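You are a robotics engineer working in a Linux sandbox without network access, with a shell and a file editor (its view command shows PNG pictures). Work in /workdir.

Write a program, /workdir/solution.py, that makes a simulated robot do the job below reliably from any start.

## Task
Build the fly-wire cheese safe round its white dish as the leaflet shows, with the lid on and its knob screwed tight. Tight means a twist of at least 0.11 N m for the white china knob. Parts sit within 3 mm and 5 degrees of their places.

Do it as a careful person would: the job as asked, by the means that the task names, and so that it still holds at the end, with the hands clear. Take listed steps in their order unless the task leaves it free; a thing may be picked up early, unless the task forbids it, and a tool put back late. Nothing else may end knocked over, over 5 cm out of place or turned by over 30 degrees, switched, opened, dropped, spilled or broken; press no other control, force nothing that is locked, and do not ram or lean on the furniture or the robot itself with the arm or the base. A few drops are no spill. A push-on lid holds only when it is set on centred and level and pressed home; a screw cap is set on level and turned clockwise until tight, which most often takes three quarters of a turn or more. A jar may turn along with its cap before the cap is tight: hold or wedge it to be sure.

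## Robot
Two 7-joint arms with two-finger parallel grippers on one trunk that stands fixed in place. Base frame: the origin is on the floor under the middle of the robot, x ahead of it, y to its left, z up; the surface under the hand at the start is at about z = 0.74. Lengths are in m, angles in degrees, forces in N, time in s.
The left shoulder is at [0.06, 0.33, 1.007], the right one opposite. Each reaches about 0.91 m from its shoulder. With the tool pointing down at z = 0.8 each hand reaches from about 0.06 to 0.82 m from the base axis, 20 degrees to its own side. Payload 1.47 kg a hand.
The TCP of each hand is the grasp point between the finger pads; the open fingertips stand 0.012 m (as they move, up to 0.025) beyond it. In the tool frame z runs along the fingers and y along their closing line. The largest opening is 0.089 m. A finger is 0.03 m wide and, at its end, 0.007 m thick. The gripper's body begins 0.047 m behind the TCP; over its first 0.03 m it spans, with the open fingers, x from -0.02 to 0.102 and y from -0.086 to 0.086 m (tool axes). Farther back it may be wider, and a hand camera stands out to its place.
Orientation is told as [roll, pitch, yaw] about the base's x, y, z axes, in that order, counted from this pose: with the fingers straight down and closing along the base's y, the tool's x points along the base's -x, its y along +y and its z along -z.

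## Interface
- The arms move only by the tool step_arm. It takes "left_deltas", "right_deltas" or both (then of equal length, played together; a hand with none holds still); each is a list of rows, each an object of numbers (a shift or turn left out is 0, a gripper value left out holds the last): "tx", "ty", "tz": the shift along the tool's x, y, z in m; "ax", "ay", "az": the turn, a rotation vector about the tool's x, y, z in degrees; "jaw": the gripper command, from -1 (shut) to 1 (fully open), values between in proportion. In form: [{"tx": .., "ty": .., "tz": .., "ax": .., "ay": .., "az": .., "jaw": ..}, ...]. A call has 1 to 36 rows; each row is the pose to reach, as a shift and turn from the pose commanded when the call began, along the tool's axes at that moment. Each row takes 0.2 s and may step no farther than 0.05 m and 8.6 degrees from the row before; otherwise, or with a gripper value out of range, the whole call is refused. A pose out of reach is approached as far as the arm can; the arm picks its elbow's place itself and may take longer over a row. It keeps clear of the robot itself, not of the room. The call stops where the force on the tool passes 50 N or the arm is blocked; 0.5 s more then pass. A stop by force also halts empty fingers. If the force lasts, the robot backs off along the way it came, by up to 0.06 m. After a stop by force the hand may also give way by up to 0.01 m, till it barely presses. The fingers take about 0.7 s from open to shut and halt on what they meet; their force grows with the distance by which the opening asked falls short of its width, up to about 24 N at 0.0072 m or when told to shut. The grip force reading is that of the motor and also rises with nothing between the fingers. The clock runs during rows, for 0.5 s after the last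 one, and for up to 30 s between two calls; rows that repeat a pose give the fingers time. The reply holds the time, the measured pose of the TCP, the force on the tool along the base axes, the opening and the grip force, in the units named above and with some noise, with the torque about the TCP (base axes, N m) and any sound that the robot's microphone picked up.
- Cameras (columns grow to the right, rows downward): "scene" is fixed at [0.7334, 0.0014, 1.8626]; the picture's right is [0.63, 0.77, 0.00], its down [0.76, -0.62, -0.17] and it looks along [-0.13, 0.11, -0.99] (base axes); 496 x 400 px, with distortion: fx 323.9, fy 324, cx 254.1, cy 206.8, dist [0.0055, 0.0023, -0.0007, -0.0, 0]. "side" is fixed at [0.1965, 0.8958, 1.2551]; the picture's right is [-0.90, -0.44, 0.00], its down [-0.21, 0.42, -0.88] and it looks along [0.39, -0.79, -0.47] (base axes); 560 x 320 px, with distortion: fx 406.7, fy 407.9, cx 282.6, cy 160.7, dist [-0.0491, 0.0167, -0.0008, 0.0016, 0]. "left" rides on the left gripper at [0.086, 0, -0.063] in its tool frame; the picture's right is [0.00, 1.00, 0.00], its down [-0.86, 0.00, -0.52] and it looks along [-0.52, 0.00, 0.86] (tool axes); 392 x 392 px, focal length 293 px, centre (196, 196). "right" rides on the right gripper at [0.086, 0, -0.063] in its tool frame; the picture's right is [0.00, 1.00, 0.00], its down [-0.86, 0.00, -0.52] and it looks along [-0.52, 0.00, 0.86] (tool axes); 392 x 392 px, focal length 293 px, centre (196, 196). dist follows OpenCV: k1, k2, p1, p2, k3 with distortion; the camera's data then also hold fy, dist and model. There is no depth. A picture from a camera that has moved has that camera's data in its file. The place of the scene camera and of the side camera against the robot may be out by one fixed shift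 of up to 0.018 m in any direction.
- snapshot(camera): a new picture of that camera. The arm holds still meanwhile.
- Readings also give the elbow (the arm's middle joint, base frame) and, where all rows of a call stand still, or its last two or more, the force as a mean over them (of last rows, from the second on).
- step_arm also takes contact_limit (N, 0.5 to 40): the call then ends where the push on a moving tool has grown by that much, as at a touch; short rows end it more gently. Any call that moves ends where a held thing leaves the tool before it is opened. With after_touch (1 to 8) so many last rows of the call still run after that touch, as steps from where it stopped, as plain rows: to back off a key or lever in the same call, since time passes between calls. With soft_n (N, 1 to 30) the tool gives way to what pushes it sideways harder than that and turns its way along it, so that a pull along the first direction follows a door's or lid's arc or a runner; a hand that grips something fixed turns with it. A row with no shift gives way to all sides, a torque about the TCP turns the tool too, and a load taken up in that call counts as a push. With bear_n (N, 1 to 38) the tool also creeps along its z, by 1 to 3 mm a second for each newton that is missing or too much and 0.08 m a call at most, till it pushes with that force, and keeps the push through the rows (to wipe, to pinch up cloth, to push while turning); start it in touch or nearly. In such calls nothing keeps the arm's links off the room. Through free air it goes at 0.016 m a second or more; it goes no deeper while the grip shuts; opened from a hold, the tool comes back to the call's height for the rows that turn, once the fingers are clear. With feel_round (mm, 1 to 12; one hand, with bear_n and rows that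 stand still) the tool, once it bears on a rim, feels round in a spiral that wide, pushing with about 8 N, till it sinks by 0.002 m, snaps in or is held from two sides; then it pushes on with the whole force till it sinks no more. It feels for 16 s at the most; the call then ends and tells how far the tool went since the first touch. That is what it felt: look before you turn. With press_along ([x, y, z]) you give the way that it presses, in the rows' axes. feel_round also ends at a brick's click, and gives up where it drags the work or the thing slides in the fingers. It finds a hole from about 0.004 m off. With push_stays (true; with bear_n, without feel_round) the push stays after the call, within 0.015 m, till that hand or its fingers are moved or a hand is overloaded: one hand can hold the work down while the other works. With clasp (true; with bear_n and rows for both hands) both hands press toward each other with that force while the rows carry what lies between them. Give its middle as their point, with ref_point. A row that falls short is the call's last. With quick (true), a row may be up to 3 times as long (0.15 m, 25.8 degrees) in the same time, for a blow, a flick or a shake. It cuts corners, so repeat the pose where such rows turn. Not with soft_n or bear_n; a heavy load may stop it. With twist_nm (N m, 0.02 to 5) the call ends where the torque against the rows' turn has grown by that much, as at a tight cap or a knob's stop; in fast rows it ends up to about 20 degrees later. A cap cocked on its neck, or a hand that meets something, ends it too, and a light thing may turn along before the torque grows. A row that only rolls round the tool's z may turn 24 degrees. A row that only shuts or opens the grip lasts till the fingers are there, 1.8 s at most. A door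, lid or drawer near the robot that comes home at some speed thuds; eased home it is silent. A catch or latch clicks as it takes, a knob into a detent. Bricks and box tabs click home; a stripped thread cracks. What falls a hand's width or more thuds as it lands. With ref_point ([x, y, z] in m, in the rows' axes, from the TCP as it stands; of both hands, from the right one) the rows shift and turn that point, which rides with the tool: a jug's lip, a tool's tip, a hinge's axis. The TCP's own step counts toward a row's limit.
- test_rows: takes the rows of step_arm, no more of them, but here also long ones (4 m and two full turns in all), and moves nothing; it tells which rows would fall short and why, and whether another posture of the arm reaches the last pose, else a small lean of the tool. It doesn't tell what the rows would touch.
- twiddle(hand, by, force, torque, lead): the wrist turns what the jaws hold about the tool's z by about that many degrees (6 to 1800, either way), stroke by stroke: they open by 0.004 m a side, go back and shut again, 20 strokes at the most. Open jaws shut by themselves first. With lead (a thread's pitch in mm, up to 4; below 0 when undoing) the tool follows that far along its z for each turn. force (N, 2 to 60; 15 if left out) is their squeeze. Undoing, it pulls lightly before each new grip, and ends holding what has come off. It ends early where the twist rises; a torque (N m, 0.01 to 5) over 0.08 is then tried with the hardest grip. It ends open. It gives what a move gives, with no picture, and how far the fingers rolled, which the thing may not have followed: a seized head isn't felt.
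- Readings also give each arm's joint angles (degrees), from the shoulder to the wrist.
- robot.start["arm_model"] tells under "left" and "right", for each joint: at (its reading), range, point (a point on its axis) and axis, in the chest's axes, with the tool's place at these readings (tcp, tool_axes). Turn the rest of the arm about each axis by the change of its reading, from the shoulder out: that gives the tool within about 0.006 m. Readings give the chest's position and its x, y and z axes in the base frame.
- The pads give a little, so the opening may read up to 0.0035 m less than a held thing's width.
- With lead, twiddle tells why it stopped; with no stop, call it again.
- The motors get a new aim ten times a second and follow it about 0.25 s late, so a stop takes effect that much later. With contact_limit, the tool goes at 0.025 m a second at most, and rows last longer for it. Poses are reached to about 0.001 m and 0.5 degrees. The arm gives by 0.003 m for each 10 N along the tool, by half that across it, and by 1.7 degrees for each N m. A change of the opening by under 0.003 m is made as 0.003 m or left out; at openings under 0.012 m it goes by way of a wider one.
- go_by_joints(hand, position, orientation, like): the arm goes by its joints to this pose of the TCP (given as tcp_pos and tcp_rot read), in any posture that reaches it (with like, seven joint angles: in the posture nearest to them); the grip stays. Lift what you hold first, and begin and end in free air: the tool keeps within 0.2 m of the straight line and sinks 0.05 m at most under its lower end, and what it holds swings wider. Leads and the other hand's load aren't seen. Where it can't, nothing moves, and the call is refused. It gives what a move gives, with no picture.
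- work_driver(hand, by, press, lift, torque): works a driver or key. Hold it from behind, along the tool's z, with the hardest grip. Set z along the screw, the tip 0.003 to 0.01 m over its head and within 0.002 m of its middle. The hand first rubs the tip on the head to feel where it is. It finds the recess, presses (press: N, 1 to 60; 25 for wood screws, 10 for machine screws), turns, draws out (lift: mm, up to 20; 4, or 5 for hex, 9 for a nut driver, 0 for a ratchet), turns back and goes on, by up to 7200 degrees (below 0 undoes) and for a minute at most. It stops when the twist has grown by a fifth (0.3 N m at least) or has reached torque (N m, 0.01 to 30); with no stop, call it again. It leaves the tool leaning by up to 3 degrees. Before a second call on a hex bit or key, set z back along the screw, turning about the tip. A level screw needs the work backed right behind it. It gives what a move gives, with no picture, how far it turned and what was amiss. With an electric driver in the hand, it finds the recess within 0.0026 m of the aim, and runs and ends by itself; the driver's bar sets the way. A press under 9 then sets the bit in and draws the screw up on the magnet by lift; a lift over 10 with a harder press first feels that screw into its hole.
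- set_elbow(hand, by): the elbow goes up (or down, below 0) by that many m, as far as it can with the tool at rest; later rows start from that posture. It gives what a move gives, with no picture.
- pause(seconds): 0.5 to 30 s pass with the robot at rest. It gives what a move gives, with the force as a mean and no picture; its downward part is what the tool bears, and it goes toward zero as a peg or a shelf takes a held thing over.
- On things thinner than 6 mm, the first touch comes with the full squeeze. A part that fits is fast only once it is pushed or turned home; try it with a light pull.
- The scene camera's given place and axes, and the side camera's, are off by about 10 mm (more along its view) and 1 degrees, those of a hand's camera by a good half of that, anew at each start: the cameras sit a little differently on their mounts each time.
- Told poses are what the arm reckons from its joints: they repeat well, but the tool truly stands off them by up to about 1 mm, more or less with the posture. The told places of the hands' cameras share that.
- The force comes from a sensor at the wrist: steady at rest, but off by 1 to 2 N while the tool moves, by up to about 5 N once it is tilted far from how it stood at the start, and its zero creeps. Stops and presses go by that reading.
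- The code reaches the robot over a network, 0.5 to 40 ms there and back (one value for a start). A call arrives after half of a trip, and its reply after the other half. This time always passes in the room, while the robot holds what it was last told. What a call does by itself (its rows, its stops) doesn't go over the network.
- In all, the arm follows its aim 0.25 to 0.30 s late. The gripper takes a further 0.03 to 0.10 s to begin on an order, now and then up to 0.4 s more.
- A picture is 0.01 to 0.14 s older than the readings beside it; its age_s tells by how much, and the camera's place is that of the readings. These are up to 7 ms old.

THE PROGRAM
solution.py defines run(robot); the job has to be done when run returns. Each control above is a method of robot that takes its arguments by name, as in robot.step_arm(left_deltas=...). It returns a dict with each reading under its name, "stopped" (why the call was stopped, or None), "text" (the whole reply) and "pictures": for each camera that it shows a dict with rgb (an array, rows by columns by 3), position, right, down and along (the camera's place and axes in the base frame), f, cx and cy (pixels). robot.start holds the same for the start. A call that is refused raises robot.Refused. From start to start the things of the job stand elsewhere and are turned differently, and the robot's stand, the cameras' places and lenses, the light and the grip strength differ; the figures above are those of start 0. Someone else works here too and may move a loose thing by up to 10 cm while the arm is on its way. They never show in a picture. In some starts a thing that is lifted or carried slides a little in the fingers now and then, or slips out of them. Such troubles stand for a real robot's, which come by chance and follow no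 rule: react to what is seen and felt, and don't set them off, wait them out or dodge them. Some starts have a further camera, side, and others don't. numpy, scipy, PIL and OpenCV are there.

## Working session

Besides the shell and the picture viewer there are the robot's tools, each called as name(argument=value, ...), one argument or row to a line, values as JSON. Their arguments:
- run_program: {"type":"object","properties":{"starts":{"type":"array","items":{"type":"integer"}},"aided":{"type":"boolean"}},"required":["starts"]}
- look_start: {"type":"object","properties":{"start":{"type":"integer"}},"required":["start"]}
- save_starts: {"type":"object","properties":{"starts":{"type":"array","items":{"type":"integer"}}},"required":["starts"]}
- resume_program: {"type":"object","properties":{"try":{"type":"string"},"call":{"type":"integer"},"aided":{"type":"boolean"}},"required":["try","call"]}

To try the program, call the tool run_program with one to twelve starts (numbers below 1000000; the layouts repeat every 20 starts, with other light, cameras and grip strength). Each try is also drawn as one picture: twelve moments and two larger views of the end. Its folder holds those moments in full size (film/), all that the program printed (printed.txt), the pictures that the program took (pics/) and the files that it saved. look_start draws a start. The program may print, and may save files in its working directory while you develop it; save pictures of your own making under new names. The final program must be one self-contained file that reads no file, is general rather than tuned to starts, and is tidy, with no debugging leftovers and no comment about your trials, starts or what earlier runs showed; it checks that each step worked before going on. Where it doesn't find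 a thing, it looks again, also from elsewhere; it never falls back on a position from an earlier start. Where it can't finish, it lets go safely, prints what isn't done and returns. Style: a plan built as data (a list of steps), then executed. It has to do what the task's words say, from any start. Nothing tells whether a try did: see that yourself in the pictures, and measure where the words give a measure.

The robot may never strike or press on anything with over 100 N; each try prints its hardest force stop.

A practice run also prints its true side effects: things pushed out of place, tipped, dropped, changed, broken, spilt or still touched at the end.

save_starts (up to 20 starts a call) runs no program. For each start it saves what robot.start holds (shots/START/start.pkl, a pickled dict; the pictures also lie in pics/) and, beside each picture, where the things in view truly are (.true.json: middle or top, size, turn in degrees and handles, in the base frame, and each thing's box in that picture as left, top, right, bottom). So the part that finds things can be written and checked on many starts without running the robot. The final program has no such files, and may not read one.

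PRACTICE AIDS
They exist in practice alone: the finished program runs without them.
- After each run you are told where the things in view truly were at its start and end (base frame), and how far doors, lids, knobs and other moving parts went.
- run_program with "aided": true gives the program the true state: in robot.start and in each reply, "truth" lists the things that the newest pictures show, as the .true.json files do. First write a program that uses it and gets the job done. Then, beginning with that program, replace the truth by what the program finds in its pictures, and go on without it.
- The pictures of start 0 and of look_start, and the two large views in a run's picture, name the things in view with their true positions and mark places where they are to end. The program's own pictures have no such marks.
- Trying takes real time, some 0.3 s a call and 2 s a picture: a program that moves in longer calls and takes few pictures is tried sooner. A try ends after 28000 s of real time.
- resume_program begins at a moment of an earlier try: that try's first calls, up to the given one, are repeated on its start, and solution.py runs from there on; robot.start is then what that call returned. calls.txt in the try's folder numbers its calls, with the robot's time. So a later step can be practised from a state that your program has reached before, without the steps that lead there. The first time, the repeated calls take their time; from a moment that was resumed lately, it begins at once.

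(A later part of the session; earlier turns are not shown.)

run_program(
  starts=[54,55,56,57,58,59,60,61],
)

```text
start 54: the program ran to its end; ended at 765 s after 529 calls; force stops 0; side effects: none; picture: runs/020_start54/film.png
truly, at the start (base frame, m): oak safe base middle [0.591, 0.032, 0.751], turned -92.0 degrees; grooved corner post middle [0.516, 0.348, 0.811], turned -75.0 degrees; fly-wire panel middle [0.662, 0.272, 0.798], turned -79.0 degrees; grooved corner post middle [0.53, 0.295, 0.811], turned 15.0 degrees; fly-wire panel middle [0.707, 0.281, 0.798], turned -79.0 degrees; grooved corner post middle [0.544, 0.243, 0.811], turned -75.0 degrees; fly-wire panel middle [0.752, 0.29, 0.798], turned -79.0 degrees; grooved corner post middle [0.557, 0.191, 0.811], turned -165.0 degrees; fly-wire panel middle [0.797, 0.298, 0.798], turned -79.0 degrees; white cheese dish middle [0.583, 0.485, 0.754], turned 179.0 degrees; square top frame middle [0.52, -0.162, 0.747], turned -90.0 degrees; green safe lid middle [0.57, -0.346, 0.759], turned 86.0 degrees; white china knob middle [0.648, -0.151, 0.754], turned 104.0 degrees; post rack middle [0.537, 0.269, 0.751], turned -75.0 degrees; panel rack middle [0.73, 0.285, 0.75], turned -79.0 degrees
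truly, at the end (base frame, m): oak safe base middle [0.592, 0.032, 0.751], turned -92.0 degrees; grooved corner post middle [0.662, -0.043, 0.811], turned 88.0 degrees; fly-wire panel middle [0.664, 0.03, 0.814], turned -92.0 degrees; grooved corner post middle [0.666, 0.102, 0.811], turned 178.0 degrees; fly-wire panel middle [0.59, -0.04, 0.814], turned 178.0 degrees; grooved corner post middle [0.518, -0.038, 0.811], turned -2.0 degrees; fly-wire panel middle [0.595, 0.104, 0.814], turned 178.0 degrees; grooved corner post middle [0.522, 0.106, 0.811], turned -92.0 degrees; fly-wire panel middle [0.52, 0.035, 0.814], turned -92.0 degrees; white cheese dish middle [0.591, 0.031, 0.77], turned 118.0 degrees; square top frame middle [0.592, 0.032, 0.874], turned -92.0 degrees; green safe lid middle [0.592, 0.032, 0.892], turned 87.0 degrees; white china knob middle [0.592, 0.032, 0.916], turned 105.0 degrees; living room light switch middle [0.55, -0.487, 1.15], slid to -0.0 (shut 0.0, open 0.003)
truly, parts that move: living room light switch slides from 0 (shut) to 3 (open) mm: -0 at the start, -0 to -0 on the way, -0 at the end
slide panel 1 into the grooves: the panel does not go into its seat
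The cheese safe is built and its knob is tight.

start 55: the program ran to its end; ended at 766 s after 526 calls; force stops 0; side effects: none; picture: runs/020_start55/film.png
truly, at the start (base frame, m): oak safe base middle [0.727, 0.053, 0.751], turned 104.0 degrees; grooved corner post middle [0.568, 0.339, 0.811], turned -92.0 degrees; fly-wire panel middle [0.679, 0.267, 0.798], turned -82.0 degrees; grooved corner post middle [0.566, 0.285, 0.811], turned -2.0 degrees; fly-wire panel middle [0.725, 0.273, 0.798], turned -82.0 degrees; grooved corner post middle [0.564, 0.231, 0.811], turned -92.0 degrees; fly-wire panel middle [0.77, 0.279, 0.798], turned -82.0 degrees; grooved corner post middle [0.563, 0.177, 0.811], turned 178.0 degrees; fly-wire panel middle [0.816, 0.286, 0.798], turned -82.0 degrees; white cheese dish middle [0.76, 0.461, 0.754], turned 58.0 degrees; square top frame middle [0.547, -0.204, 0.747], turned -3.0 degrees; green safe lid middle [0.738, -0.21, 0.759], turned -6.0 degrees; white china knob middle [0.603, -0.384, 0.754], turned -172.0 degrees; post rack middle [0.565, 0.258, 0.751], turned -92.0 degrees; panel rack middle [0.747, 0.276, 0.75], turned -82.0 degrees
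truly, at the end (base frame, m): oak safe base middle [0.589, 0.034, 0.751], turned 104.0 degrees; grooved corner post middle [0.676, -0.019, 0.811], turned 103.0 degrees; fly-wire panel middle [0.659, 0.05, 0.814], turned -77.0 degrees; grooved corner post middle [0.642, 0.12, 0.811], turned -166.0 degrees; fly-wire panel middle [0.605, -0.037, 0.814], turned 13.0 degrees; grooved corner post middle [0.535, -0.053, 0.811], turned 14.0 degrees; fly-wire panel middle [0.572, 0.104, 0.814], turned -167.0 degrees; grooved corner post middle [0.502, 0.087, 0.811], turned -76.0 degrees; fly-wire panel middle [0.518, 0.017, 0.814], turned 103.0 degrees; white cheese dish middle [0.59, 0.033, 0.77], turned -15.0 degrees; square top frame middle [0.589, 0.034, 0.874], turned 103.0 degrees; green safe lid middle [0.589, 0.034, 0.892], turned 102.0 degrees; white china knob middle [0.589, 0.034, 0.916], turned -65.0 degrees; living room light switch middle [0.6, -0.487, 1.15], slid to -0.0 (shut 0.0, open 0.003)
truly, parts that move: living room light switch slides from 0 (shut) to 3 (open) mm: -0 at the start, -0 to -0 on the way, -0 at the end
put the lid on: the lid does not go into its seat
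The cheese safe is built and its knob is tight.

start 56: the program ran to its end; ended at 621 s after 428 calls; force stops 0; side effects: cs panel3 is still touched; picture: runs/020_start56/film.png
truly, at the start (base frame, m): oak safe base middle [0.601, -0.054, 0.751], turned 178.0 degrees; grooved corner post middle [0.535, 0.241, 0.811], turned -87.0 degrees; fly-wire panel middle [0.634, 0.147, 0.798], turned -91.0 degrees; grooved corner post middle [0.538, 0.187, 0.811], turned 3.0 degrees; fly-wire panel middle [0.68, 0.147, 0.798], turned -91.0 degrees; grooved corner post middle [0.54, 0.133, 0.811], turned -87.0 degrees; fly-wire panel middle [0.726, 0.147, 0.798], turned -91.0 degrees; grooved corner post middle [0.543, 0.079, 0.811], turned -177.0 degrees; fly-wire panel middle [0.772, 0.146, 0.798], turned -91.0 degrees; white cheese dish middle [0.633, 0.383, 0.754], turned 26.0 degrees; square top frame middle [0.558, -0.294, 0.747], turned -84.0 degrees; green safe lid middle [0.784, -0.314, 0.759], turned -165.0 degrees; white china knob middle [0.55, -0.437, 0.754], turned 159.0 degrees; post rack middle [0.539, 0.16, 0.751], turned -87.0 degrees; panel rack middle [0.703, 0.147, 0.75], turned -91.0 degrees
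truly, at the end (base frame, m): oak safe base middle [0.601, -0.054, 0.751], turned 177.0 degrees; grooved corner post middle [0.67, -0.129, 0.811], turned 87.0 degrees; fly-wire panel middle [0.672, -0.057, 0.814], turned -92.0 degrees; grooved corner post middle [0.676, 0.015, 0.811], turned 177.0 degrees; fly-wire panel middle [0.597, -0.125, 0.814], turned -2.0 degrees; grooved corner post middle [0.526, -0.122, 0.811], turned -3.0 degrees; fly-wire panel middle [0.604, 0.019, 0.814], turned 177.0 degrees; grooved corner post middle [0.532, 0.022, 0.811], turned -92.0 degrees; fly-wire panel middle [0.412, 0.534, 1.173], turned -150.0 degrees; white cheese dish middle [0.601, -0.055, 0.77], turned -37.0 degrees; square top frame middle [0.558, -0.294, 0.747], turned -84.0 degrees; green safe lid middle [0.784, -0.314, 0.759], turned -165.0 degrees; white china knob middle [0.55, -0.437, 0.754], turned 159.0 degrees
slide panel 4 into the grooves: the panel does not go into its seat
slide panel 4 into the grooves: the panel's seat is out of reach with this grip
slide panel 4 into the grooves: the panel's seat is out of reach with this grip
slide panel 4 into the grooves: the panel's seat is out of reach with this grip
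let go safely: the panel's seat is out of reach with this grip
let go safely: the panel's seat is out of reach with this grip
Not done: slide panel 4 into the grooves; set the top frame on the pegs; put the lid on; set the knob on its stud; screw the knob tight; take the hands clear

start 57: the program ran to its end; ended at 898 s after 583 calls; force stops 0; side effects: none; picture: runs/020_start57/film.png
truly, at the start (base frame, m): oak safe base middle [0.736, -0.085, 0.751], turned 95.0 degrees; grooved corner post middle [0.454, 0.235, 0.811], turned -64.0 degrees; fly-wire panel middle [0.599, 0.135, 0.798], turned -91.0 degrees; grooved corner post middle [0.477, 0.187, 0.811], turned 26.0 degrees; fly-wire panel middle [0.645, 0.135, 0.798], turned -91.0 degrees; grooved corner post middle [0.5, 0.138, 0.811], turned -64.0 degrees; fly-wire panel middle [0.691, 0.134, 0.798], turned -91.0 degrees; grooved corner post middle [0.524, 0.089, 0.811], turned -154.0 degrees; fly-wire panel middle [0.737, 0.133, 0.798], turned -91.0 degrees; white cheese dish middle [0.707, 0.308, 0.754], turned -102.0 degrees; square top frame middle [0.548, -0.3, 0.747], turned -176.0 degrees; green safe lid middle [0.804, -0.393, 0.759], turned -99.0 degrees; white china knob middle [0.589, -0.491, 0.754], turned 78.0 degrees; post rack middle [0.489, 0.162, 0.751], turned -64.0 degrees; panel rack middle [0.668, 0.134, 0.75], turned -91.0 degrees
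truly, at the end (base frame, m): oak safe base middle [0.559, -0.085, 0.751], turned 95.0 degrees; grooved corner post middle [0.637, -0.151, 0.811], turned 95.0 degrees; fly-wire panel middle [0.631, -0.079, 0.814], turned -85.0 degrees; grooved corner post middle [0.624, -0.007, 0.811], turned -175.0 degrees; fly-wire panel middle [0.565, -0.157, 0.814], turned 5.0 degrees; grooved corner post middle [0.493, -0.163, 0.812], turned 5.0 degrees; fly-wire panel middle [0.487, -0.091, 0.814], turned 95.0 degrees; grooved corner post middle [0.481, -0.02, 0.812], turned -85.0 degrees; fly-wire panel middle [0.553, -0.014, 0.814], turned 5.0 degrees; white cheese dish middle [0.56, -0.085, 0.77], turned -128.0 degrees; square top frame middle [0.559, -0.085, 0.874], turned 5.0 degrees; green safe lid middle [0.559, -0.085, 0.893], turned 94.0 degrees; white china knob middle [0.559, -0.085, 0.916], turned -8.0 degrees; living room light switch middle [0.55, -0.637, 1.15], slid to -0.0 (shut 0.0, open 0.003)
truly, parts that move: living room light switch slides from 0 (shut) to 3 (open) mm: -0 at the start, -0 to -0 on the way, -0 at the end
slide panel 1 into the grooves: the panel does not go into its seat
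The cheese safe is built and its knob is tight.

start 58: the program ran to its end; ended at 1217 s after 857 calls; force stops 0; side effects: none; picture: runs/020_start58/film.png
truly, at the start (base frame, m): oak safe base middle [0.656, -0.011, 0.751], turned -89.0 degrees; grooved corner post middle [0.501, 0.281, 0.811], turned -80.0 degrees; fly-wire panel middle [0.639, 0.227, 0.798], turned -86.0 degrees; grooved corner post middle [0.511, 0.228, 0.811], turned 10.0 degrees; fly-wire panel middle [0.685, 0.23, 0.798], turned -86.0 degrees; grooved corner post middle [0.52, 0.175, 0.811], turned -80.0 degrees; fly-wire panel middle [0.731, 0.234, 0.798], turned -86.0 degrees; grooved corner post middle [0.53, 0.121, 0.811], turned -170.0 degrees; fly-wire panel middle [0.777, 0.237, 0.798], turned -86.0 degrees; white cheese dish middle [0.698, 0.411, 0.754], turned 134.0 degrees; square top frame middle [0.589, -0.268, 0.747], turned -101.0 degrees; green safe lid middle [0.786, -0.197, 0.759], turned -90.0 degrees; white china knob middle [0.57, -0.471, 0.754], turned -28.0 degrees; post rack middle [0.515, 0.201, 0.751], turned -80.0 degrees
truly, at the end (base frame, m): oak safe base middle [0.577, -0.033, 0.751], turned -90.0 degrees; grooved corner post middle [0.649, -0.105, 0.811], turned 91.0 degrees; fly-wire panel middle [0.649, -0.033, 0.814], turned -90.0 degrees; grooved corner post middle [0.648, 0.039, 0.811], turned -180.0 degrees; fly-wire panel middle [0.577, -0.105, 0.814], turned 0.0 degrees; grooved corner post middle [0.506, -0.106, 0.811], turned 0.0 degrees; fly-wire panel middle [0.577, 0.039, 0.814], turned -180.0 degrees; grooved corner post middle [0.504, 0.038, 0.811], turned -90.0 degrees; fly-wire panel middle [0.505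, -0.034, 0.814], turned -90.0 degrees; white cheese dish middle [0.577, -0.033, 0.77], turned 104.0 degrees; square top frame middle [0.577, -0.033, 0.874], turned 0.0 degrees; green safe lid middle [0.577, -0.033, 0.892], turned -1.0 degrees; white china knob middle [0.577, -0.033, 0.916], turned 64.0 degrees; living room light switch middle [0.6, -0.537, 1.15], slid to -0.0 (shut 0.0, open 0.003)
truly, parts that move: living room light switch slides from 0 (shut) to 3 (open) mm: -0 at the start, -0 to -0 on the way, -0 at the end
bring the panels within reach: the panel_rack is not where it was
slide panel 1 into the grooves: the panel does not go into its seat
slide panel 2 into the grooves: the panel does not go into its seat
put the lid on: the lid does not go into its seat
The cheese safe is built and its knob is tight.

start 59: the program ran to its end; ended at 647 s after 421 calls; force stops 0; side effects: none; picture: runs/020_start59/film.png
truly, at the start (base frame, m): oak safe base middle [0.471, 0.056, 0.751], turned 89.0 degrees; grooved corner post middle [0.398, 0.363, 0.811], turned -78.0 degrees; fly-wire panel middle [0.621, 0.284, 0.798], turned -99.0 degrees; grooved corner post middle [0.409, 0.31, 0.811], turned 12.0 degrees; fly-wire panel middle [0.666, 0.277, 0.798], turned -99.0 degrees; grooved corner post middle [0.421, 0.257, 0.811], turned -78.0 degrees; fly-wire panel middle [0.712, 0.269, 0.798], turned -99.0 degrees; grooved corner post middle [0.432, 0.204, 0.811], turned -168.0 degrees; fly-wire panel middle [0.757, 0.262, 0.798], turned -99.0 degrees; white cheese dish middle [0.706, 0.475, 0.754], turned 20.0 degrees; square top frame middle [0.567, -0.198, 0.747], turned 89.0 degrees; green safe lid middle [0.686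, 0.061, 0.759], turned 155.0 degrees; white china knob middle [0.748, -0.102, 0.754], turned -155.0 degrees; post rack middle [0.415, 0.283, 0.751], turned -78.0 degrees; panel rack middle [0.689, 0.273, 0.75], turned -99.0 degrees
truly, at the end (base frame, m): oak safe base middle [0.471, 0.056, 0.751], turned 89.0 degrees; grooved corner post middle [0.542, -0.017, 0.811], turned 89.0 degrees; fly-wire panel middle [0.543, 0.055, 0.814], turned -92.0 degrees; grooved corner post middle [0.545, 0.127, 0.811], turned 179.0 degrees; fly-wire panel middle [0.469, -0.016, 0.814], turned -2.0 degrees; grooved corner post middle [0.397, -0.014, 0.811], turned -1.0 degrees; fly-wire panel middle [0.473, 0.128, 0.814], turned -2.0 degrees; grooved corner post middle [0.4, 0.13, 0.811], turned -91.0 degrees; fly-wire panel middle [0.399, 0.058, 0.814], turned 89.0 degrees; white cheese dish middle [0.47, 0.056, 0.77], turned -163.0 degrees; square top frame middle [0.471, 0.057, 0.874], turned 179.0 degrees; green safe lid middle [0.471, 0.057, 0.892], turned -92.0 degrees; white china knob middle [0.471, 0.057, 0.916], turned -33.0 degrees; living room light switch middle [0.5, -0.487, 1.15], slid to -0.0 (shut 0.0, open 0.003)
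truly, parts that move: living room light switch slides from 0 (shut) to 3 (open) mm: -0 at the start, -0 to -0 on the way, -0 at the end
The cheese safe is built and its knob is tight.

start 60: the program ran to its end; ended at 593 s after 417 calls; force stops 0; side effects: cs panel3 is still touched; picture: runs/020_start60/film.png
truly, at the start (base frame, m): oak safe base middle [0.566, 0.011, 0.751], turned 146.0 degrees; grooved corner post middle [0.468, 0.384, 0.811], turned -73.0 degrees; fly-wire panel middle [0.651, 0.235, 0.798], turned -68.0 degrees; grooved corner post middle [0.484, 0.333, 0.811], turned 17.0 degrees; fly-wire panel middle [0.694, 0.252, 0.798], turned -68.0 degrees; grooved corner post middle [0.499, 0.281, 0.811], turned -73.0 degrees; fly-wire panel middle [0.737, 0.269, 0.798], turned -68.0 degrees; grooved corner post middle [0.515, 0.229, 0.811], turned -163.0 degrees; fly-wire panel middle [0.779, 0.286, 0.798], turned -68.0 degrees; white cheese dish middle [0.663, 0.478, 0.754], turned 108.0 degrees; square top frame middle [0.519, -0.289, 0.747], turned -92.0 degrees; green safe lid middle [0.82, -0.231, 0.759], turned -172.0 degrees; white china knob middle [0.723, -0.352, 0.754], turned -78.0 degrees; post rack middle [0.491, 0.307, 0.751], turned -73.0 degrees; panel rack middle [0.715, 0.261, 0.75], turned -68.0 degrees
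truly, at the end (base frame, m): oak safe base middle [0.567, 0.053, 0.751], turned 146.0 degrees; grooved corner post middle [0.667, 0.072, 0.811], turned 147.0 degrees; fly-wire panel middle [0.627, 0.012, 0.814], turned -124.0 degrees; grooved corner post middle [0.587, -0.047, 0.811], turned 56.0 degrees; fly-wire panel middle [0.607, 0.112, 0.814], turned 146.0 degrees; grooved corner post middle [0.548, 0.153, 0.811], turned -124.0 degrees; fly-wire panel middle [0.527, -0.007, 0.814], turned 146.0 degrees; grooved corner post middle [0.467, 0.033, 0.811], turned -34.0 degrees; fly-wire panel middle [0.414, 0.535, 1.173], turned -150.0 degrees; white cheese dish middle [0.567, 0.052, 0.77], turned 73.0 degrees; square top frame middle [0.519, -0.289, 0.747], turned -92.0 degrees; green safe lid middle [0.82, -0.231, 0.759], turned -172.0 degrees; white china knob middle [0.723, -0.352, 0.754], turned -78.0 degrees
slide panel 4 into the grooves: the panel does not go into its seat
slide panel 4 into the grooves: the panel's seat is out of reach with this grip
slide panel 4 into the grooves: the panel's seat is out of reach with this grip
slide panel 4 into the grooves: the panel's seat is out of reach with this grip
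let go safely: the panel's seat is out of reach with this grip
let go safely: the panel's seat is out of reach with this grip
Not done: slide panel 4 into the grooves; set the top frame on the pegs; put the lid on; set the knob on its stud; screw the knob tight; take the hands clear

start 61: the program ran to its end; ended at 704 s after 451 calls; force stops 0; side effects: none; picture: runs/020_start61/film.png
truly, at the start (base frame, m): oak safe base middle [0.662, -0.022, 0.751], turned -89.0 degrees; grooved corner post middle [0.463, 0.309, 0.811], turned -77.0 degrees; fly-wire panel middle [0.592, 0.176, 0.798], turned -83.0 degrees; grooved corner post middle [0.476, 0.256, 0.811], turned 13.0 degrees; fly-wire panel middle [0.638, 0.182, 0.798], turned -83.0 degrees; grooved corner post middle [0.488, 0.203, 0.811], turned -77.0 degrees; fly-wire panel middle [0.683, 0.187, 0.798], turned -83.0 degrees; grooved corner post middle [0.5, 0.151, 0.811], turned -167.0 degrees; fly-wire panel middle [0.729, 0.193, 0.798], turned -83.0 degrees; white cheese dish middle [0.66, 0.388, 0.754], turned 171.0 degrees; square top frame middle [0.502, -0.28, 0.747], turned -5.0 degrees; green safe lid middle [0.762, -0.354, 0.759], turned 156.0 degrees; white china knob middle [0.726, -0.194, 0.754], turned 59.0 degrees; post rack middle [0.482, 0.23, 0.751], turned -77.0 degrees
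truly, at the end (base frame, m): oak safe base middle [0.583, -0.043, 0.751], turned -90.0 degrees; grooved corner post middle [0.656, -0.114, 0.811], turned 90.0 degrees; fly-wire panel middle [0.655, -0.043, 0.814], turned -90.0 degrees; grooved corner post middle [0.655, 0.03, 0.811], turned -180.0 degrees; fly-wire panel middle [0.583, -0.114, 0.814], turned 0.0 degrees; grooved corner post middle [0.512, -0.115, 0.811], turned 0.0 degrees; fly-wire panel middle [0.583, 0.029, 0.814], turned 180.0 degrees; grooved corner post middle [0.511, 0.029, 0.811], turned -90.0 degrees; fly-wire panel middle [0.511, -0.042, 0.814], turned -90.0 degrees; white cheese dish middle [0.584, -0.042, 0.77], turned 171.0 degrees; square top frame middle [0.583, -0.043, 0.874], turned 90.0 degrees; green safe lid middle [0.583, -0.043, 0.892], turned -91.0 degrees; white china knob middle [0.583, -0.043, 0.916], turned 149.0 degrees; living room light switch middle [0.55, -0.537, 1.15], slid to -0.0 (shut 0.0, open 0.003)
truly, parts that move: living room light switch slides from 0 (shut) to 3 (open) mm: -0 at the start, -0 to -0 on the way, -0 at the end
The cheese safe is built and its knob is tight.
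```

```bash
cd /workdir/runs && sed -i 's/traced(.insert.);/traced("insert");/' ../dev/dbg.py; for s in 54 55 56 57 58 59 60 61; do echo "--$s"; grep -E "^[0-9]+ ==|lower" 020_start$s/log.txt | sed -E 's/ err.*//; s/^[0-9]+ +//; s/lower above //; s/== (slide|stand|put|set|the|see|bring|screw|take)? ?(the )?/| /' | cut -c1-9 | tr '\n' ' '; echo; done; sed -n '/== slide panel 1/,/RAISED/p' 020_start54/log.txt | cut -c1-170
```

```text
--54
| panels  | base wi | dish in 0.4 | post 1  0.5 | post 2  -0.0 | post 3  15.0 | post 4  -0.1 | that th | panel 1 88.1 104.1 89.3 103.7 -1.2 | panel 1 0.6 | panel 2 0.1 | panel 3 0.3 | panel 4 0.1 | top fra 0.8 | lid on -1.3 | knob on -0.4 | knob ti | hands c 
--55
| panels  | base wi | dish in -0.2 | post 1  -0.2 | post 2  -0.0 | post 3  0.1 | post 4  0.1 | that th | panel 1 0.5 | panel 2 -0.2 | panel 3 0.1 | panel 4 0.2 | top fra 1.1 | lid on 9.2 9.8 10.3 10.1 2.2 | lid on 0.3 | knob on -0.1 | knob ti | hands c 
--56
| panels  | base wi | dish in -0.2 | post 1  0.1 | post 2  -0.1 | post 3  0.1 | post 4  -0.2 | that th | panel 1 -0.2 | panel 2 0.1 | panel 3 0.3 | panel 4 105.7 105.7 105.4 105.5 
--57
| panels  | base wi | dish in -0.1 | post 1  -0.3 | post 2  15.1 | post 3  -0.1 | post 4  14.9 | that th | panel 1 105.3 105.6 105.6 105.1 14.0 -0.5 | panel 1 2.7 | panel 2 0.2 | panel 3 0.2 | panel 4 0.2 | top fra 0.7 | lid on 7.2 0.0 | knob on 4.7 | knob ti | hands c 
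--58
| panels  | panels  | base wi | dish in 0.2 | post 1  0.1 | post 2  -0.0 | post 3  0.2 | post 4  0.0 | that th | panel 1 105.5 105.7 105.6 106.0 13.9 14.4 13.8 13.5 1.5 | panel 1 0.1 | panel 2 105.3 105.3 105.2 105.5 1.9 | panel 2 1.6 | panel 3 -0.3 | panel 4 0.2 | top fra 1.4 | lid on 6.2 7.5 7.5 7.5 0.4 | lid on 0.2 | knob on 0.2 0.2 | knob ti | hands c 
--59
| panels  | base wi | dish in 0.3 | post 1  -0.2 | post 2  0.1 | post 3  0.2 | post 4  0.2 | that th | panel 1 1.7 | panel 2 0.1 | panel 3 0.3 | panel 4 0.1 | top fra 1.7 | lid on 0.9 | knob on 0.5 -0.2 | knob ti | hands c 
--60
| panels  | base wi | dish in -0.2 | post 1  -0.2 | post 2  -0.0 | post 3  0.1 | post 4  -0.3 | that th | panel 1 -0.4 | panel 2 3.4 | panel 3 3.4 | panel 4 105.0 105.2 105.4 105.0 
--61
| panels  | base wi | dish in -0.0 | post 1  0.3 | post 2  0.4 | post 3  14.7 | post 4  15.0 | that th | panel 1 -0.0 | panel 2 105.7 -0.2 | panel 3 0.0 | panel 4 2.9 | top fra -0.3 | lid on -1.3 | knob on -0.1 | knob ti | hands c 
240 == slide panel 1 into the grooves
245    p36 panel_rack 0.57/455 [ 0.3  0.1 -0. ] 0.9 0.6 0.4 0.5 1.0
245    p36 panel_rack 0.63/423 [-0.1 -0.2  0. ] 0.7 0.9 0.4 0.6 1.0
245    p36 panel_rack 0.63/424 [-0.1 -0.2  0. ] 0.7 0.9 0.4 0.6 1.0
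250   take panel left tilt 15 w=6.0 at [638. 265.] q=[  0.  24.  -0. 107.  20.  46.  95.]
251    p37 panel@hand 0.46/132 [-0.9 -0.2  0.1 -0. ]
251    p37 panel@hand 0.58/138 [-2.  -0.4  0.3  0. ]
251    p37 panel@hand 0.61/137 [-2.  -0.4  0.6 -0.1]
259    p38 base 0.94/451 [-0.1  0.2  0. ] 1.0 1.0 0.6 1.0 1.0
259    p38 base 0.94/451 [-0.1  0.2  0. ] 1.0 1.0 0.6 1.0 1.0
259    p38 base 0.94/451 [-0.1  0.2  0. ] 1.0 1.0 0.6 1.0 1.0
259    p38 panel@hand 0.70/151 [-0.  -0.4  0.1 -0.4 -0. ]
259    p38 panel@hand 0.65/151 [-0.   1.6  0.1  2.7 -0.1]
259    p38 panel@hand 0.70/151 [-0.   0.5  0.1  1.  -0.1]
259    p38 base/post 0.77/103 [-0. -0.] 0.6 1.0
259    p38 base/post 0.77/103 [-0. -0.] 0.6 1.0
262    p39 panel@hand 0.67/151 [-0.   0.   0.  -0.1  0. ]
262    p39 panel@hand 0.77/142 [-0.   3.3 -0.   3.7 -0.2]
262    p39 panel@hand 0.77/142 [-0.1  3.3 -0.1  3.7 -0.2]
262    p39 base/post 0.92/111 [-0.1  0.3] 0.8 1.0
262    p39 base/post 0.93/111 [-0.1  0.3] 0.9 1.0
266    stop l stopped in row 7 (left hand): the force on the tool changed by as much [665.1  55.6 966.5] F [ 0.  -0.2  1.1]
268    stop l stopped in row 5 (left hand): the force on the tool changed by as much [665.4  56.6 958.9] F [-0.3  1.1  0. ]
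269    stop l stopped in row 3 (left hand): the force on the tool changed by as much [664.8  56.1 958.2] F [0.1 1.8 0.7]
269   lower above 88.1 err [-0.4  0.8 88.1  0.4 -0.2  0.1] F [0.1 1.8 0.7]
273    p40 base 0.97/439 [ 0.  -0.1 -0. ] 1.0 0.9 0.9 1.0 1.0
273    p40 panel@hand 0.46/146 [-0.   0.3  0.1 -0.6  0.1]
273    p40 panel@hand 0.69/147 [ 0.1 -1.8  0.  -4.5  0.1]
273    p40 panel@hand 0.69/146 [ 0.1 -1.8  0.  -4.5  0.1]
273    p40 base/post 0.91/94 [-0.1  0.1] 0.9 0.9
273    p40 base/post 0.91/94 [-0.1  0.1] 0.9 0.9
276    p41 panel@hand 0.64/146 [ 0.  0. -0. -0.  0.]
276    p41 panel@hand 0.70/146 [-0.   0.9  0.   0.9 -0. ]
276    p41 panel@hand 0.69/147 [-0.   0.9  0.   0.9 -0. ]
276    p41 base/post 0.94/109 [-0.1 -0.4] 1.0 0.9
276    p41 base/post 0.94/109 [-0.1 -0.4] 1.0 0.9
279    stop l stopped in row 5 (left hand): the force on the tool changed by as much [664.1  53.5 973.8] F [ 0.4 -0.8  1.1]
280    stop l stopped in row 4 (left hand): the force on the tool changed by as much [664.2  54.  973.3] F [0.  0.2 0.7]
280   lower above 104.1 err [  0.9  -0.7 104.1  -0.3  -0.2  -0. ] F [0.  0.2 0.7]
284    p42 base 0.96/454 [ 0.2 -0.   0. ] 1.0 0.9 0.9 0.9 1.0
284    p42 panel@hand 0.69/146 [ 0.  -0.2 -0.  -0.3  0. ]
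284    p42 panel@hand 0.69/148 [ 0.   0.2 -0.1 -1.9  0.1]
284    p42 panel@hand 0.67/146 [-0.1  5.   0.2  5.8  0.1]
284    p42 base/post 0.93/103 [0.  0.1] 0.9 0.9
284    p42 base/post 0.93/103 [0.  0.1] 0.9 0.9
287    p43 panel@hand 0.67/146 [-0.   0.2  0.   0.3 -0. ]
287    p43 panel@hand 0.72/149 [-0.1  1.8 -0.  -0.9 -0.1]
287    p43 panel@hand 0.65/148 [-0.  -0.8 -0.1 -3.8  0.1]
287    p43 base/post 0.95/108 [ 0.1 -0.1] 0.9 1.0
291    stop l stopped in row 4 (left hand): the force on the tool changed by as much [665.1  54.4 963.8] F [ 0.   0.6 -0.6]
292    stop l stopped in row 4 (left hand): the force on the tool changed by as much [664.7  55.  961.3] F [0.1 0.6 0.2]
293    stop l stopped in row 3 (left hand): the force on the tool changed by as much [664.3  55.2 960.3] F [ 0.   0.9 -0.1]
293   lower above 89.3 err [-1.2 -0.9 89.3 -0.2  0.2 -0.2] F [ 0.   0.9 -0.1]
297    p44 base 0.94/476 [-0.3 -0.1 -0. ] 1.0 1.0 1.0 0.9 0.9 0.0
297    p44 base 0.94/476 [-0.3 -0.1 -0. ] 1.0 1.0 1.0 0.9 0.9 0.0
297    p44 base 0.94/476 [-0.3 -0.1 -0. ] 1.0 1.0 1.0 0.9 0.9 0.0
297    p44 panel@hand 0.58/149 [-0.   0.2  0.2 -0.8  0.1]
297    p44 panel@hand 0.71/150 [-0.  -0.6  0.  -3.7 -0. ]
297    p44 panel@hand 0.70/147 [-0.1  4.8  0.3  5.   0.1]
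297    p44 base/post 0.96/118 [0.  0.1] 1.0 0.9
301    p45 panel@hand 0.69/150 [ 0.  -0.1  0.  -0.1  0. ]
301    p45 panel@hand 0.69/149 [-0.   0.   0.1  1.7 -0. ]
301    p45 panel@hand 0.69/149 [-0.1  0.9  0.1  1.4 -0.2]
301    p45 base/post 0.79/115 [ 0.2 -0.2] 0.5 0.9
301    p45 base/post 0.79/115 [ 0.2 -0.2] 0.5 0.9
303    stop l stopped in row 5 (left hand): the force on the tool changed by as much [664.3  52.6 974.5] F [ 0.4 -0.3  1.6]
304    stop l stopped in row 4 (left hand): the force on the tool changed by as much [664.5  52.6 974. ] F [ 0.  -0.2  1.3]
304   lower above 103.7 err [  1.1  -0.1 103.7   0.   -0.1  -0.1] F [ 0.  -0.2  1.3]
306   insert RAISED Trouble('the panel does not go into its seat')
362 == slide panel 1 into the grooves
374    p54 panel_rack 0.66/445 [0.3 0.  0. ] 0.8 0.8 0.6 0.4 1.0
374    p54 panel_rack 0.67/445 [0.3 0.  0. ] 0.8 0.8 0.6 0.5 1.0
374    p54 panel_rack 0.66/445 [0.3 0.  0. ] 0.8 0.8 0.6 0.4 1.0
380   take panel left tilt 15 w=6.0 at [639.1 264.1] q=[ 13.  36.   1.  85. -14.  67. -52.]
380    p55 panel@hand 0.69/139 [-0.4 -0.2  0.1 -0. ]
380    p55 panel@hand 0.72/138 [-0.4 -0.4  0.4 -0.1]
380    p55 panel@hand 0.73/137 [-0.4 -0.5  0.5 -0.1]
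395    p56 base 0.93/448 [0.  0.2 0.1] 1.0 1.0 0.6 0.9 1.0
395    p56 base 0.93/448 [0.  0.2 0.1] 1.0 1.0 0.6 0.9 1.0
395    p56 base 0.93/448 [0.  0.2 0.1] 1.0 1.0 0.6 0.9 1.0
395    p56 panel@hand 0.70/152 [-0.  -0.3  0.1 -0.4  0. ]
395    p56 panel@hand 0.70/152 [-0.   0.6  0.1  0.8  0. ]
395    p56 panel@hand 0.71/151 [-0.1  2.9  0.1  3.2 -0.1]
395    p56 base/post 0.73/101 [0. 0.] 0.6 0.9
395    p56 base/post 0.73/101 [0. 0.] 0.6 0.9
399    p57 panel@hand 0.73/151 [-0.  -0.1  0.  -0.1  0. ]
399    p57 panel@hand 0.74/151 [-0.  -0.1  0.  -0.1  0. ]
399    p57 panel@hand 0.75/151 [-0.  -0.1  0.  -0.1  0. ]
399    p57 base/post 0.76/111 [-0.3  0. ] 0.6 0.9
399    p57 base/post 0.76/111 [-0.3  0. ] 0.6 0.9
408    stop l stopped in row 26 (left hand): the force on the tool changed by as muc [665.1  52.1 867.4] F [-0.2 -0.9  0.7]
408   lower above 0.6 err [ 1.1  0.5  0.6  0.  -0.2 -0.2] F [-0.2 -0.9  0.7]
411   insert 
412    p58 base 0.92/593 [ 0.1  0.4 -0. ] 1.0 0.8 1.0 0.9 1.0 0.9
412    p58 base 0.93/593 [ 0.1  0.4 -0. ] 1.0 0.8 1.0 0.9 1.0 0.9
412    p58 base 0.93/593 [ 0.1  0.4 -0. ] 1.0 0.8 1.0 0.9 1.0 0.9
412    p58 panel 0.96/94 [-0.1  0.1  0.4  0.2 -0.1 -0.1]
412   check_seated 
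412 == slide panel 2 into the grooves
419    p59 panel_rack 0.62/368 [-0.5  0.  -0.3] 0.6 0.8 0.6 0.5
419    p59 panel_rack 0.61/368 [-0.5  0.  -0.3] 0.6 0.8 0.6 0.5
419    p59 panel_rack 0.62/368 [-0.5  0.  -0.3] 0.6 0.8 0.6 0.5
425   take panel left tilt 0 w=5.6 at [682.6 279.2] q=[  6.  36.  -3.  86.   2.  58. 111.]
426    p60 panel@hand 0.77/95 [-0.6 -0.1  0.  -0.1]
426    p60 panel@hand 0.75/95 [-0.6 -0.1  0.  -0.1]
426    p60 panel@hand 0.75/95 [-0.6 -0.1  0.  -0.1]
433    p61 base 0.91/636 [ 0.5 -0.4  0.1] 1.0 0.9 0.9 0.9 1.0 0.9 0.7
433    p61 base 0.91/636 [ 0.5 -0.4  0.1] 1.0 0.9 0.9 0.9 1.0 0.9 0.7
433    p61 base 0.91/636 [ 0.5 -0.4  0.1] 1.0 0.9 0.9 0.9 1.0 0.9 0.7
433    p61 panel@hand 0.81/109 [-0.1  0.2  0.1  0.4 -0. ]
433    p61 panel@hand 0.81/109 [-0.1  0.2  0.1  0.4  0. ]
433    p61 panel@hand 0.81/108 [-0.1  0.2  0.1  0.4  0. ]
433    p61 base/post 0.95/103 [-0.1  0. ] 0.9 1.0
436    p62 panel@hand 0.79/109 [-0.  0.  0.  0.  0.]
436    p62 panel@hand 0.80/109 [-0.1  1.1  0.1  1.1 -0. ]
436    p62 panel@hand 0.63/137 [-0.3  2.4  0.3  2.4 -0.1]
436    p62 base/post 0.90/99 [-0.   0.2] 0.9 1.0
436    p62 base/post 0.90/99 [-0.   0.2] 0.9 1.0
445    stop l stopped in row 26 (left hand): the force on the tool changed by as muc [598.8 -40.9 868.9] F [ 0.2 -0.7  0.8]
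445   lower above 0.1 err [-0.1  0.6  0.1  0.1  0.   0. ] F [ 0.2 -0.7  0.8]
448   insert 
449    p63 base 0.80/629 [ 0.  -0.3 -0.1] 0.8 0.9 0.9 0.8 0.8 0.4 0.9
449    p63 base 0.80/629 [ 0.  -0.3 -0.1] 0.8 0.9 0.9 0.8 0.8 0.4 0.9
449    p63 base 0.80/629 [ 0.  -0.3 -0.1] 0.8 0.9 0.9 0.8 0.8 0.4 0.9
449    p63 panel 1.00/94 [ 0.1  0.   0.7  0.1 -0.1 -0. ]
449   check_seated 
449 == slide panel 3 into the grooves
455    p64 panel_rack 0.66/307 [-0.3 -0.3  0.1] 0.7 0.7 0.6
455    p64 panel_rack 0.66/310 [-0.3 -0.2  0. ] 0.7 0.7 0.6
455    p64 panel_rack 0.66/310 [-0.3 -0.2  0. ] 0.7 0.7 0.6
460   take panel left tilt 0 w=5.6 at [726.  293.7] q=[  4.  45.  -3.  70.   2.  65. 109.]
461    p65 panel@hand 0.75/95 [-0.7 -0.1 -0.  -0.1]
461    p65 panel@hand 0.74/95 [-0.7 -0.1 -0.  -0.1]
461    p65 panel@hand 0.72/95 [-0.7 -0.1 -0.  -0.1]
468    p66 base 0.87/644 [0.1 0.1 0.1] 1.0 1.0 0.9 0.7 0.9 1.0 0.8 0.7
468    p66 base 0.87/644 [0.1 0.1 0.1] 1.0 1.0 0.9 0.7 0.9 1.0 0.8 0.7
468    p66 base 0.87/644 [0.1 0.1 0.1] 1.0 1.0 0.9 0.7 0.9 1.0 0.8 0.7
468    p66 panel@hand 0.94/109 [-0.   0.   0.1  0.3  0. ]
468    p66 panel@hand 0.94/109 [-0.   0.   0.1  0.3  0. ]
468    p66 panel@hand 0.94/109 [-0.1  0.   0.1  0.3  0. ]
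468    p66 base/post 0.95/118 [-0.1  0.2] 0.9 1.0
472    p67 panel@hand 0.97/109 [-0. -0.  0. -0.  0.]
472    p67 base/post 0.95/107 [-0.1 -0.2] 0.9 1.0
481    stop l stopped in row 26 (left hand): the force on the tool changed by as muc [603.  103.2 868.4] F [ 0.  -0.5  0.4]
481   lower above 0.3 err [-0.4  0.1  0.3  0.  -0.   0.1] F [ 0.  -0.5  0.4]
484   insert 
485    p68 base 0.88/642 [-0.1 -0.   0. ] 1.0 0.8 1.0 1.0 0.9 0.5 0.9 0.9
485    p68 base 0.88/642 [-0.1 -0.   0. ] 1.0 0.8 1.0 1.0 0.9 0.5 0.9 0.9
485    p68 base 0.88/642 [-0.1 -0.   0. ] 1.0 0.8 1.0 1.0 0.9 0.5 0.9 0.9
485    p68 panel 0.99/94 [-0.2  0.   0.8  0.1 -0.1 -0.1]
485   check_seated 
485 == slide panel 4 into the grooves
491    p69 panel_rack 0.82/250 [-0.   0.   0.1] 0.7 0.9
491    p69 panel_rack 0.82/250 [-0.   0.   0.1] 0.7 0.9
491    p69 panel_rack 0.82/250 [-0.   0.   0.1] 0.7 0.9
496   take panel left tilt 15 w=6.0 at [769.7 308.2] q=[-3. 52. -2. 60. 18. 66. 97.]
497    p70 panel@hand 0.58/135 [-1.  -0.2  0.1 -0. ]
497    p70 panel@hand 0.68/138 [-2.2 -0.4  0.4 -0.1]
497    p70 panel@hand 0.70/137 [-2.2 -0.5  0.5 -0.1]
503    p71 base 0.85/570 [ 0.2 -0.   0.1] 0.9 0.8 1.0 0.9 0.9 0.7 0.9 0.7
503    p71 base 0.85/570 [ 0.2 -0.   0.1] 0.9 0.8 1.0 0.9 0.9 0.7 0.9 0.7
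503    p71 base 0.85/570 [ 0.2 -0.   0.1] 0.9 0.8 1.0 0.9 0.9 0.7 0.9 0.7
503    p71 panel@hand 0.70/151 [-0.1 -0.2  0.1 -0.3  0. ]
503    p71 panel@hand 0.68/151 [-0.1 -0.2  0.1 -0.3  0. ]
503    p71 panel@hand 0.70/151 [-0.1 -0.2  0.1 -0.2  0. ]
503    p71 base/post 0.92/104 [-0.1  0.4] 0.9 1.0
503    p71 base/post 0.92/104 [-0.1  0.4] 0.9 1.0
507    p72 panel@hand 0.76/151 [-0.  -0.1  0.  -0.1  0. ]
507    p72 panel@hand 0.76/151 [-0.  -0.1  0.  -0.1  0. ]
507    p72 panel@hand 0.77/151 [-0.  -0.1  0.  -0.1  0. ]
507    p72 base/post 0.84/114 [0.1 0. ] 0.7 1.0
507    p72 base/post 0.84/114 [0.1 0. ] 0.7 1.0
516    stop l stopped in row 26 (left hand): the force on the tool changed by as muc [521.3  57.6 867.3] F [-0.4 -1.2  0.8]
516   lower above 0.1 err [ 1.7  0.2  0.1  0.  -0.3 -0.1] F [-0.4 -1.2  0.8]
519   insert 
520    p73 base 0.80/686 [-0.1 -0.3 -0.1] 0.9 1.0 0.8 1.0 1.0 0.1 0.4 0.6 0.9
520    p73 base 0.80/686 [-0.1 -0.3 -0.1] 0.9 1.0 0.8 1.0 1.0 0.1 0.4 0.6 0.9
520    p73 base 0.80/686 [-0.1 -0.3 -0.1] 0.9 1.0 0.8 1.0 1.0 0.1 0.4 0.6 0.9
520    p73 panel 0.95/94 [-0.1  0.   0.2  0.3 -0.1 -0. ]
520    p73 panel 0.95/94 [-0.1  0.   0.2  0.3 -0.1 -0. ]
520    p73 panel 0.94/98 [-0.5  0.   0.5  0.3  0.  -0. ]
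520   check_seated 
520 == set the top frame on the pegs
528    p74 frame 0.80/161 [ 1.  -0.9  0.1]
528    p74 frame 0.80/161 [ 1.  -0.9  0.1]
528    p74 frame 0.80/161 [ 1.  -0.9  0. ]
533   take frame left tilt 0 w=24.8 at [ 520.  -162.5] q=[ 51.  44.   2.  87.  -1.  49. -37.]
534    p75 frame@hand 0.69/88 [ 0.1 -0.   0.1  1.3]
534    p75 frame@hand 0.68/88 [ 0.1 -0.   0.1  1.3]
534    p75 frame@hand 0.70/88 [ 0.1 -0.   0.1  1.6]
542    p76 base 0.73/387 [ 0.   0.4 -0.3] 0.3 0.9 0.6 0.6 0.6 0.9
542    p76 base 0.73/386 [ 0.   0.4 -0.3] 0.3 0.9 0.6 0.6 0.6 0.9
542    p76 base 0.73/386 [ 0.   0.4 -0.3] 0.3 0.9 0.6 0.6 0.6 0.9
542    p76 frame@hand 0.94/86 [-0.1 -0.8 -0.  -0.  -1.1]
542    p76 frame@hand 0.94/86 [-0.1 -0.8 -0.  -0.  -1.1]
542    p76 frame@hand 0.97/86 [-0.  -0.9 -0.   0.  -1.6]
542    p76 base/post 0.82/180 [-0.1 -0.2] 0.9 0.6
542    p76 base/post 0.82/180 [-0.1 -0.2] 0.9 0.6
547    p77 frame@hand 0.94/86 [ 0.1 -0.1 -0.   0.1 -0.5]
547    p77 frame@hand 0.94/86 [ 0.1 -0.1 -0.   0.1 -0.5]
547    p77 frame@hand 0.93/85 [ 0.1 -0.2 -0.   0.1 -0.8]
547    p77 base/post 0.83/29 [0.6 0.1] 0.8
547    p77 base/post 0.83/29 [0.6 0.1] 0.8
550    stop l stopped in row 7 (left hand): the force on the tool changed by as much [520.1  34.1 894.6] F [-0.6 -0.5  0. ]
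550   lower above 0.8 err [ 0.2 -0.3  0.8 -0.2  0.2  0.1] F [-0.6 -0.5  0. ]
553   insert 
554    p78 base 0.69/370 [-0.  -0.1  0.1] 0.3 0.8 0.3 0.8 1.0 1.0
554    p78 base 0.69/370 [-0.  -0.1  0.1] 0.3 0.8 0.3 0.8 1.0 1.0
554    p78 base 0.69/370 [-0.  -0.1  0.1] 0.3 0.8 0.3 0.8 1.0 1.0
554    p78 frame 0.98/162 [ 0.   0.   0.5 -0.   0.1  0.2]
554   check_seated 
554 == put the lid on
561    p79 lid 0.96/113 [ 0.5 -0.6  0.1]
566   take lid right tilt 0 w=24.0 at [ 569.8 -346.4] q=[ -3.  24.   1. 119.  -1.  37.   3.]
567    p80 lid@hand 0.90/51 [0.5 0.  0.  0.2]
567    p80 lid@hand 0.88/51 [ 0.5  0.  -0.   0.2]
567    p80 lid@hand 0.86/69 [-0.6  0.  -0.4  0.3]
575    p81 base 0.72/63 [-0.4  0.5  0.1] 0.9 0.2 0.0
575    p81 base 0.70/63 [-0.4  0.5  0.1] 0.9 0.2 0.0
575    p81 base 0.70/63 [-0.4  0.5  0.1] 0.9 0.2 0.0
575    p81 lid@hand 0.95/44 [-0.  -0.  -0.2 -0.4 -0. ]
575    p81 base/frame 0.90/49 [-0. -0.]
575    p81 base/frame 0.90/49 [-0.  0.]
579    p82 lid@hand 0.93/51 [-0.1  0.4  0.  -0.3  0. ]
579    p82 lid@hand 0.93/50 [-0.1  0.3  0.1 -0.3  0. ]
579    p82 lid@hand 0.91/51 [-0.1  0.3  0.  -0.3  0. ]
579    p82 base/frame 1.00/28 [ 0.3 -0. ]
582    stop r stopped in row 7 (right hand): the force on the tool changed by as muc [591.7  32.5 914.1] F [-0.2  0.2 -0.3]
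582   lower above -1.3 err [ 0.2 -0.1 -1.3 -0.   0.2  0.2] F [-0.2  0.2 -0.3]
585   insert 
586    p83 base 0.59/296 [-0.1 -0.4 -0.1] 0.9 0.7 0.3
586    p83 base 0.58/296 [-0.1 -0.4 -0.1] 0.9 0.7 0.3
586    p83 base 0.58/296 [-0.1 -0.4 -0.1] 0.9 0.7 0.3
586    p83 lid 0.97/132 [ 0.1  0.3 -1.3  0.4  0.2  0. ]
586   check_seated 
586 == set the knob on its stud
595    p84 knob 0.84/57 [ 1.3 -1.   0. ]
595    p84 knob 0.84/57 [ 1.3 -1.   0. ]
595    p84 knob 0.82/57 [ 1.3 -1.   0. ]
601   take knob right tilt 0 w=31.6 at [ 647.7 -151.3] q=[16. 41.  1. 91. -1. 48. 18.]
602    p85 knob@hand 0.70/62 [-0.2  0.1  0.1]
602    p85 knob@hand 0.72/62 [-0.2  0.1  0.1]
602    p85 knob@hand 0.73/62 [-0.1  0.1  0.2]
612    p86 base 0.70/226 [0.3 0.2 0.1] 1.0 0.5
612    p86 base 0.71/226 [0.4 0.3 0.1] 0.9 0.5
612    p86 base 0.72/226 [0.4 0.3 0.1] 0.9 0.5
612    p86 knob@hand 0.79/62 [0.  0.  0.5 0.5]
612    p86 knob@hand 0.77/62 [ 0.  -0.   0.5  0.6]
612    p86 knob@hand 0.77/64 [ 0.  -0.   0.5  0.7]
612    p86 base/lid 0.51/123 [0.2 0.1]
612    p86 base/lid 0.51/123 [0.2 0.1]
616    p87 knob@hand 0.73/62 [ 0.   0.1  0.  -0.2]
616    p87 knob@hand 0.71/62 [ 0.   0.1  0.1 -0.4]
616    p87 knob@hand 0.72/62 [ 0.1  0.1  0.2 -1.1]
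616    p87 base/lid 0.44/90 [0.8 0.4]
616    p87 base/lid 0.43/90 [0.8 0.4]
620    stop r stopped in row 7 (right hand): the force on the tool changed by as muc [592.3  33.  942. ] F [-0.7  0.2 -0.2]
620   lower above -0.4 err [-0.1  0.1 -0.4  0.1 -0.2  0.1] F [-0.7  0.2 -0.2]
622   insert 
623    p88 base 0.64/373 [-0.5  0.1 -0.1] 0.1 1.0 0.3 0.9
623    p88 base 0.64/373 [-0.5  0.1 -0.1] 0.1 0.9 0.3 0.9
623    p88 base 0.64/373 [-0.5  0.1 -0.1] 0.1 1.0 0.3 0.9
623    p88 knob 0.90/58 [-0.   0.1 -0.4  0.  -0.   0.1]
623    p88 knob 0.90/58 [-0.   0.1 -0.4 -0.  -0.   0.1]
623    p88 knob 0.90/58 [-0.   0.1 -0.4  0.  -0.1  0.2]
623   check_seated 
623 == screw the knob tight
632    p89 base 0.80/332 [ 0.7 -0.5 -0.2] 0.9 0.6 1.0 0.9
632    p89 base 0.81/332 [ 0.7 -0.5 -0.2] 1.0 0.6 1.0 1.0
632    p89 base 0.80/332 [ 0.7 -0.5 -0.2] 1.0 0.6 1.0 0.9
637   take knob left tilt 0 w=31.6 at [592.9  32.3] q=[ 29.  29.   1.  82.  -0.  70. 130.]
639    roll 90 False wrist -44 z 942.0 w 31.6 F [-1.1  0.6  3.6] T [10.  6.  3.]
643    roll 174 True wrist 121 z 941.7 w 31.6 F [-1.   0.6  3.3] T [5. 4. 3.]
647    roll -251 True wrist -116 z 939.1 w 42.0 F [-0.2 -0.5 -0.2] T [ 8. -2.  0.]
658    roll 259 True wrist 116 z 938.9 w 31.6 F [-1.  -0.4 -0.3] T [ 8. -4.  2.]
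662    roll -246 True wrist -117 z 939.1 w 42.0 F [-0.5 -0.4  0.3] T [ 7. -7.  1.]
671    roll 259 True wrist 116 z 938.4 w 31.6 F [-0.5 -0.3 -0.1] T [13. -4.  3.]
675    roll -246 True wrist -116 z 938.7 w 42.0 F [ 0.2 -0.4  0.7] T [8. 4. 0.]
684    roll 260 True wrist 116 z 938.0 w 31.6 F [-1.4 -0.5  2.8] T [9. 1. 1.]
688    roll -246 True wrist -116 z 937.7 w 42.0 F [ 0.  -0.1  0.5] T [4. 0. 1.]
698    roll 259 True wrist 116 z 937.0 w 31.6 F [-0.8 -0.7  0.2] T [12.  2.  3.]
702    roll -246 True wrist -117 z 936.6 w 42.0 F [ 0.3 -0.6  0.3] T [11.  5.  1.]
711    roll 259 True wrist 116 z 936.2 w 31.6 F [-0.6 -1.3 -0.1] T [16.  4.  1.]
715    roll -246 True wrist -117 z 935.9 w 42.0 F [-0.1 -0.1  0.1] T [ 4. -1.  0.]
725    roll 259 True wrist 115 z 935.3 w 31.6 F [-0.5 -0.6  0.1] T [6. 3. 0.]
730    roll -245 True wrist -116 z 935.0 w 42.0 F [0.1 0.3 0. ] T [-1.  2.  0.]
740    roll 259 True wrist 116 z 934.8 w 31.6 F [ 0.4 -0.5  0.1] T [3. 7. 1.]
744    roll -246 True wrist -116 z 935.5 w 42.0 F [-0.5 -0.1  0.3] T [ 5. -7.  0.]
749    stop l stopped in row 9 (left hand): the torque grew by the amount asked; the [593.2  32.7 934.9] F [-0.3 -0.9  0.4]
749    roll 259 False wrist -66 z 934.9 w 31.6 F [-0.3 -0.9  0.4] T [  6.   2. -12.]
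759   tighten True wrist -53 T [ 8.  5. 18.]
762    p90 base 0.72/361 [-0.7 -0.1 -1.1] 0.5 0.5 0.9 0.9
762    p90 base 0.72/345 [-0.9 -0.2 -0.9] 0.5 0.6 0.8 0.9
762    p90 base 0.70/345 [-0.9 -0.2 -0.9] 0.5 0.5 0.8 0.9
762    p90 knob 0.89/62 [-0.2 -0.1  0.2  0.  -0.1 -0. ]
762    p90 knob 0.89/62 [-0.2 -0.1  0.2  0.  -0.1 -0. ]
762    p90 knob 0.89/62 [-0.3 -0.2  0.1  0.  -0.1 -0.1]
762   check_seated 
762 == take the hands clear
```

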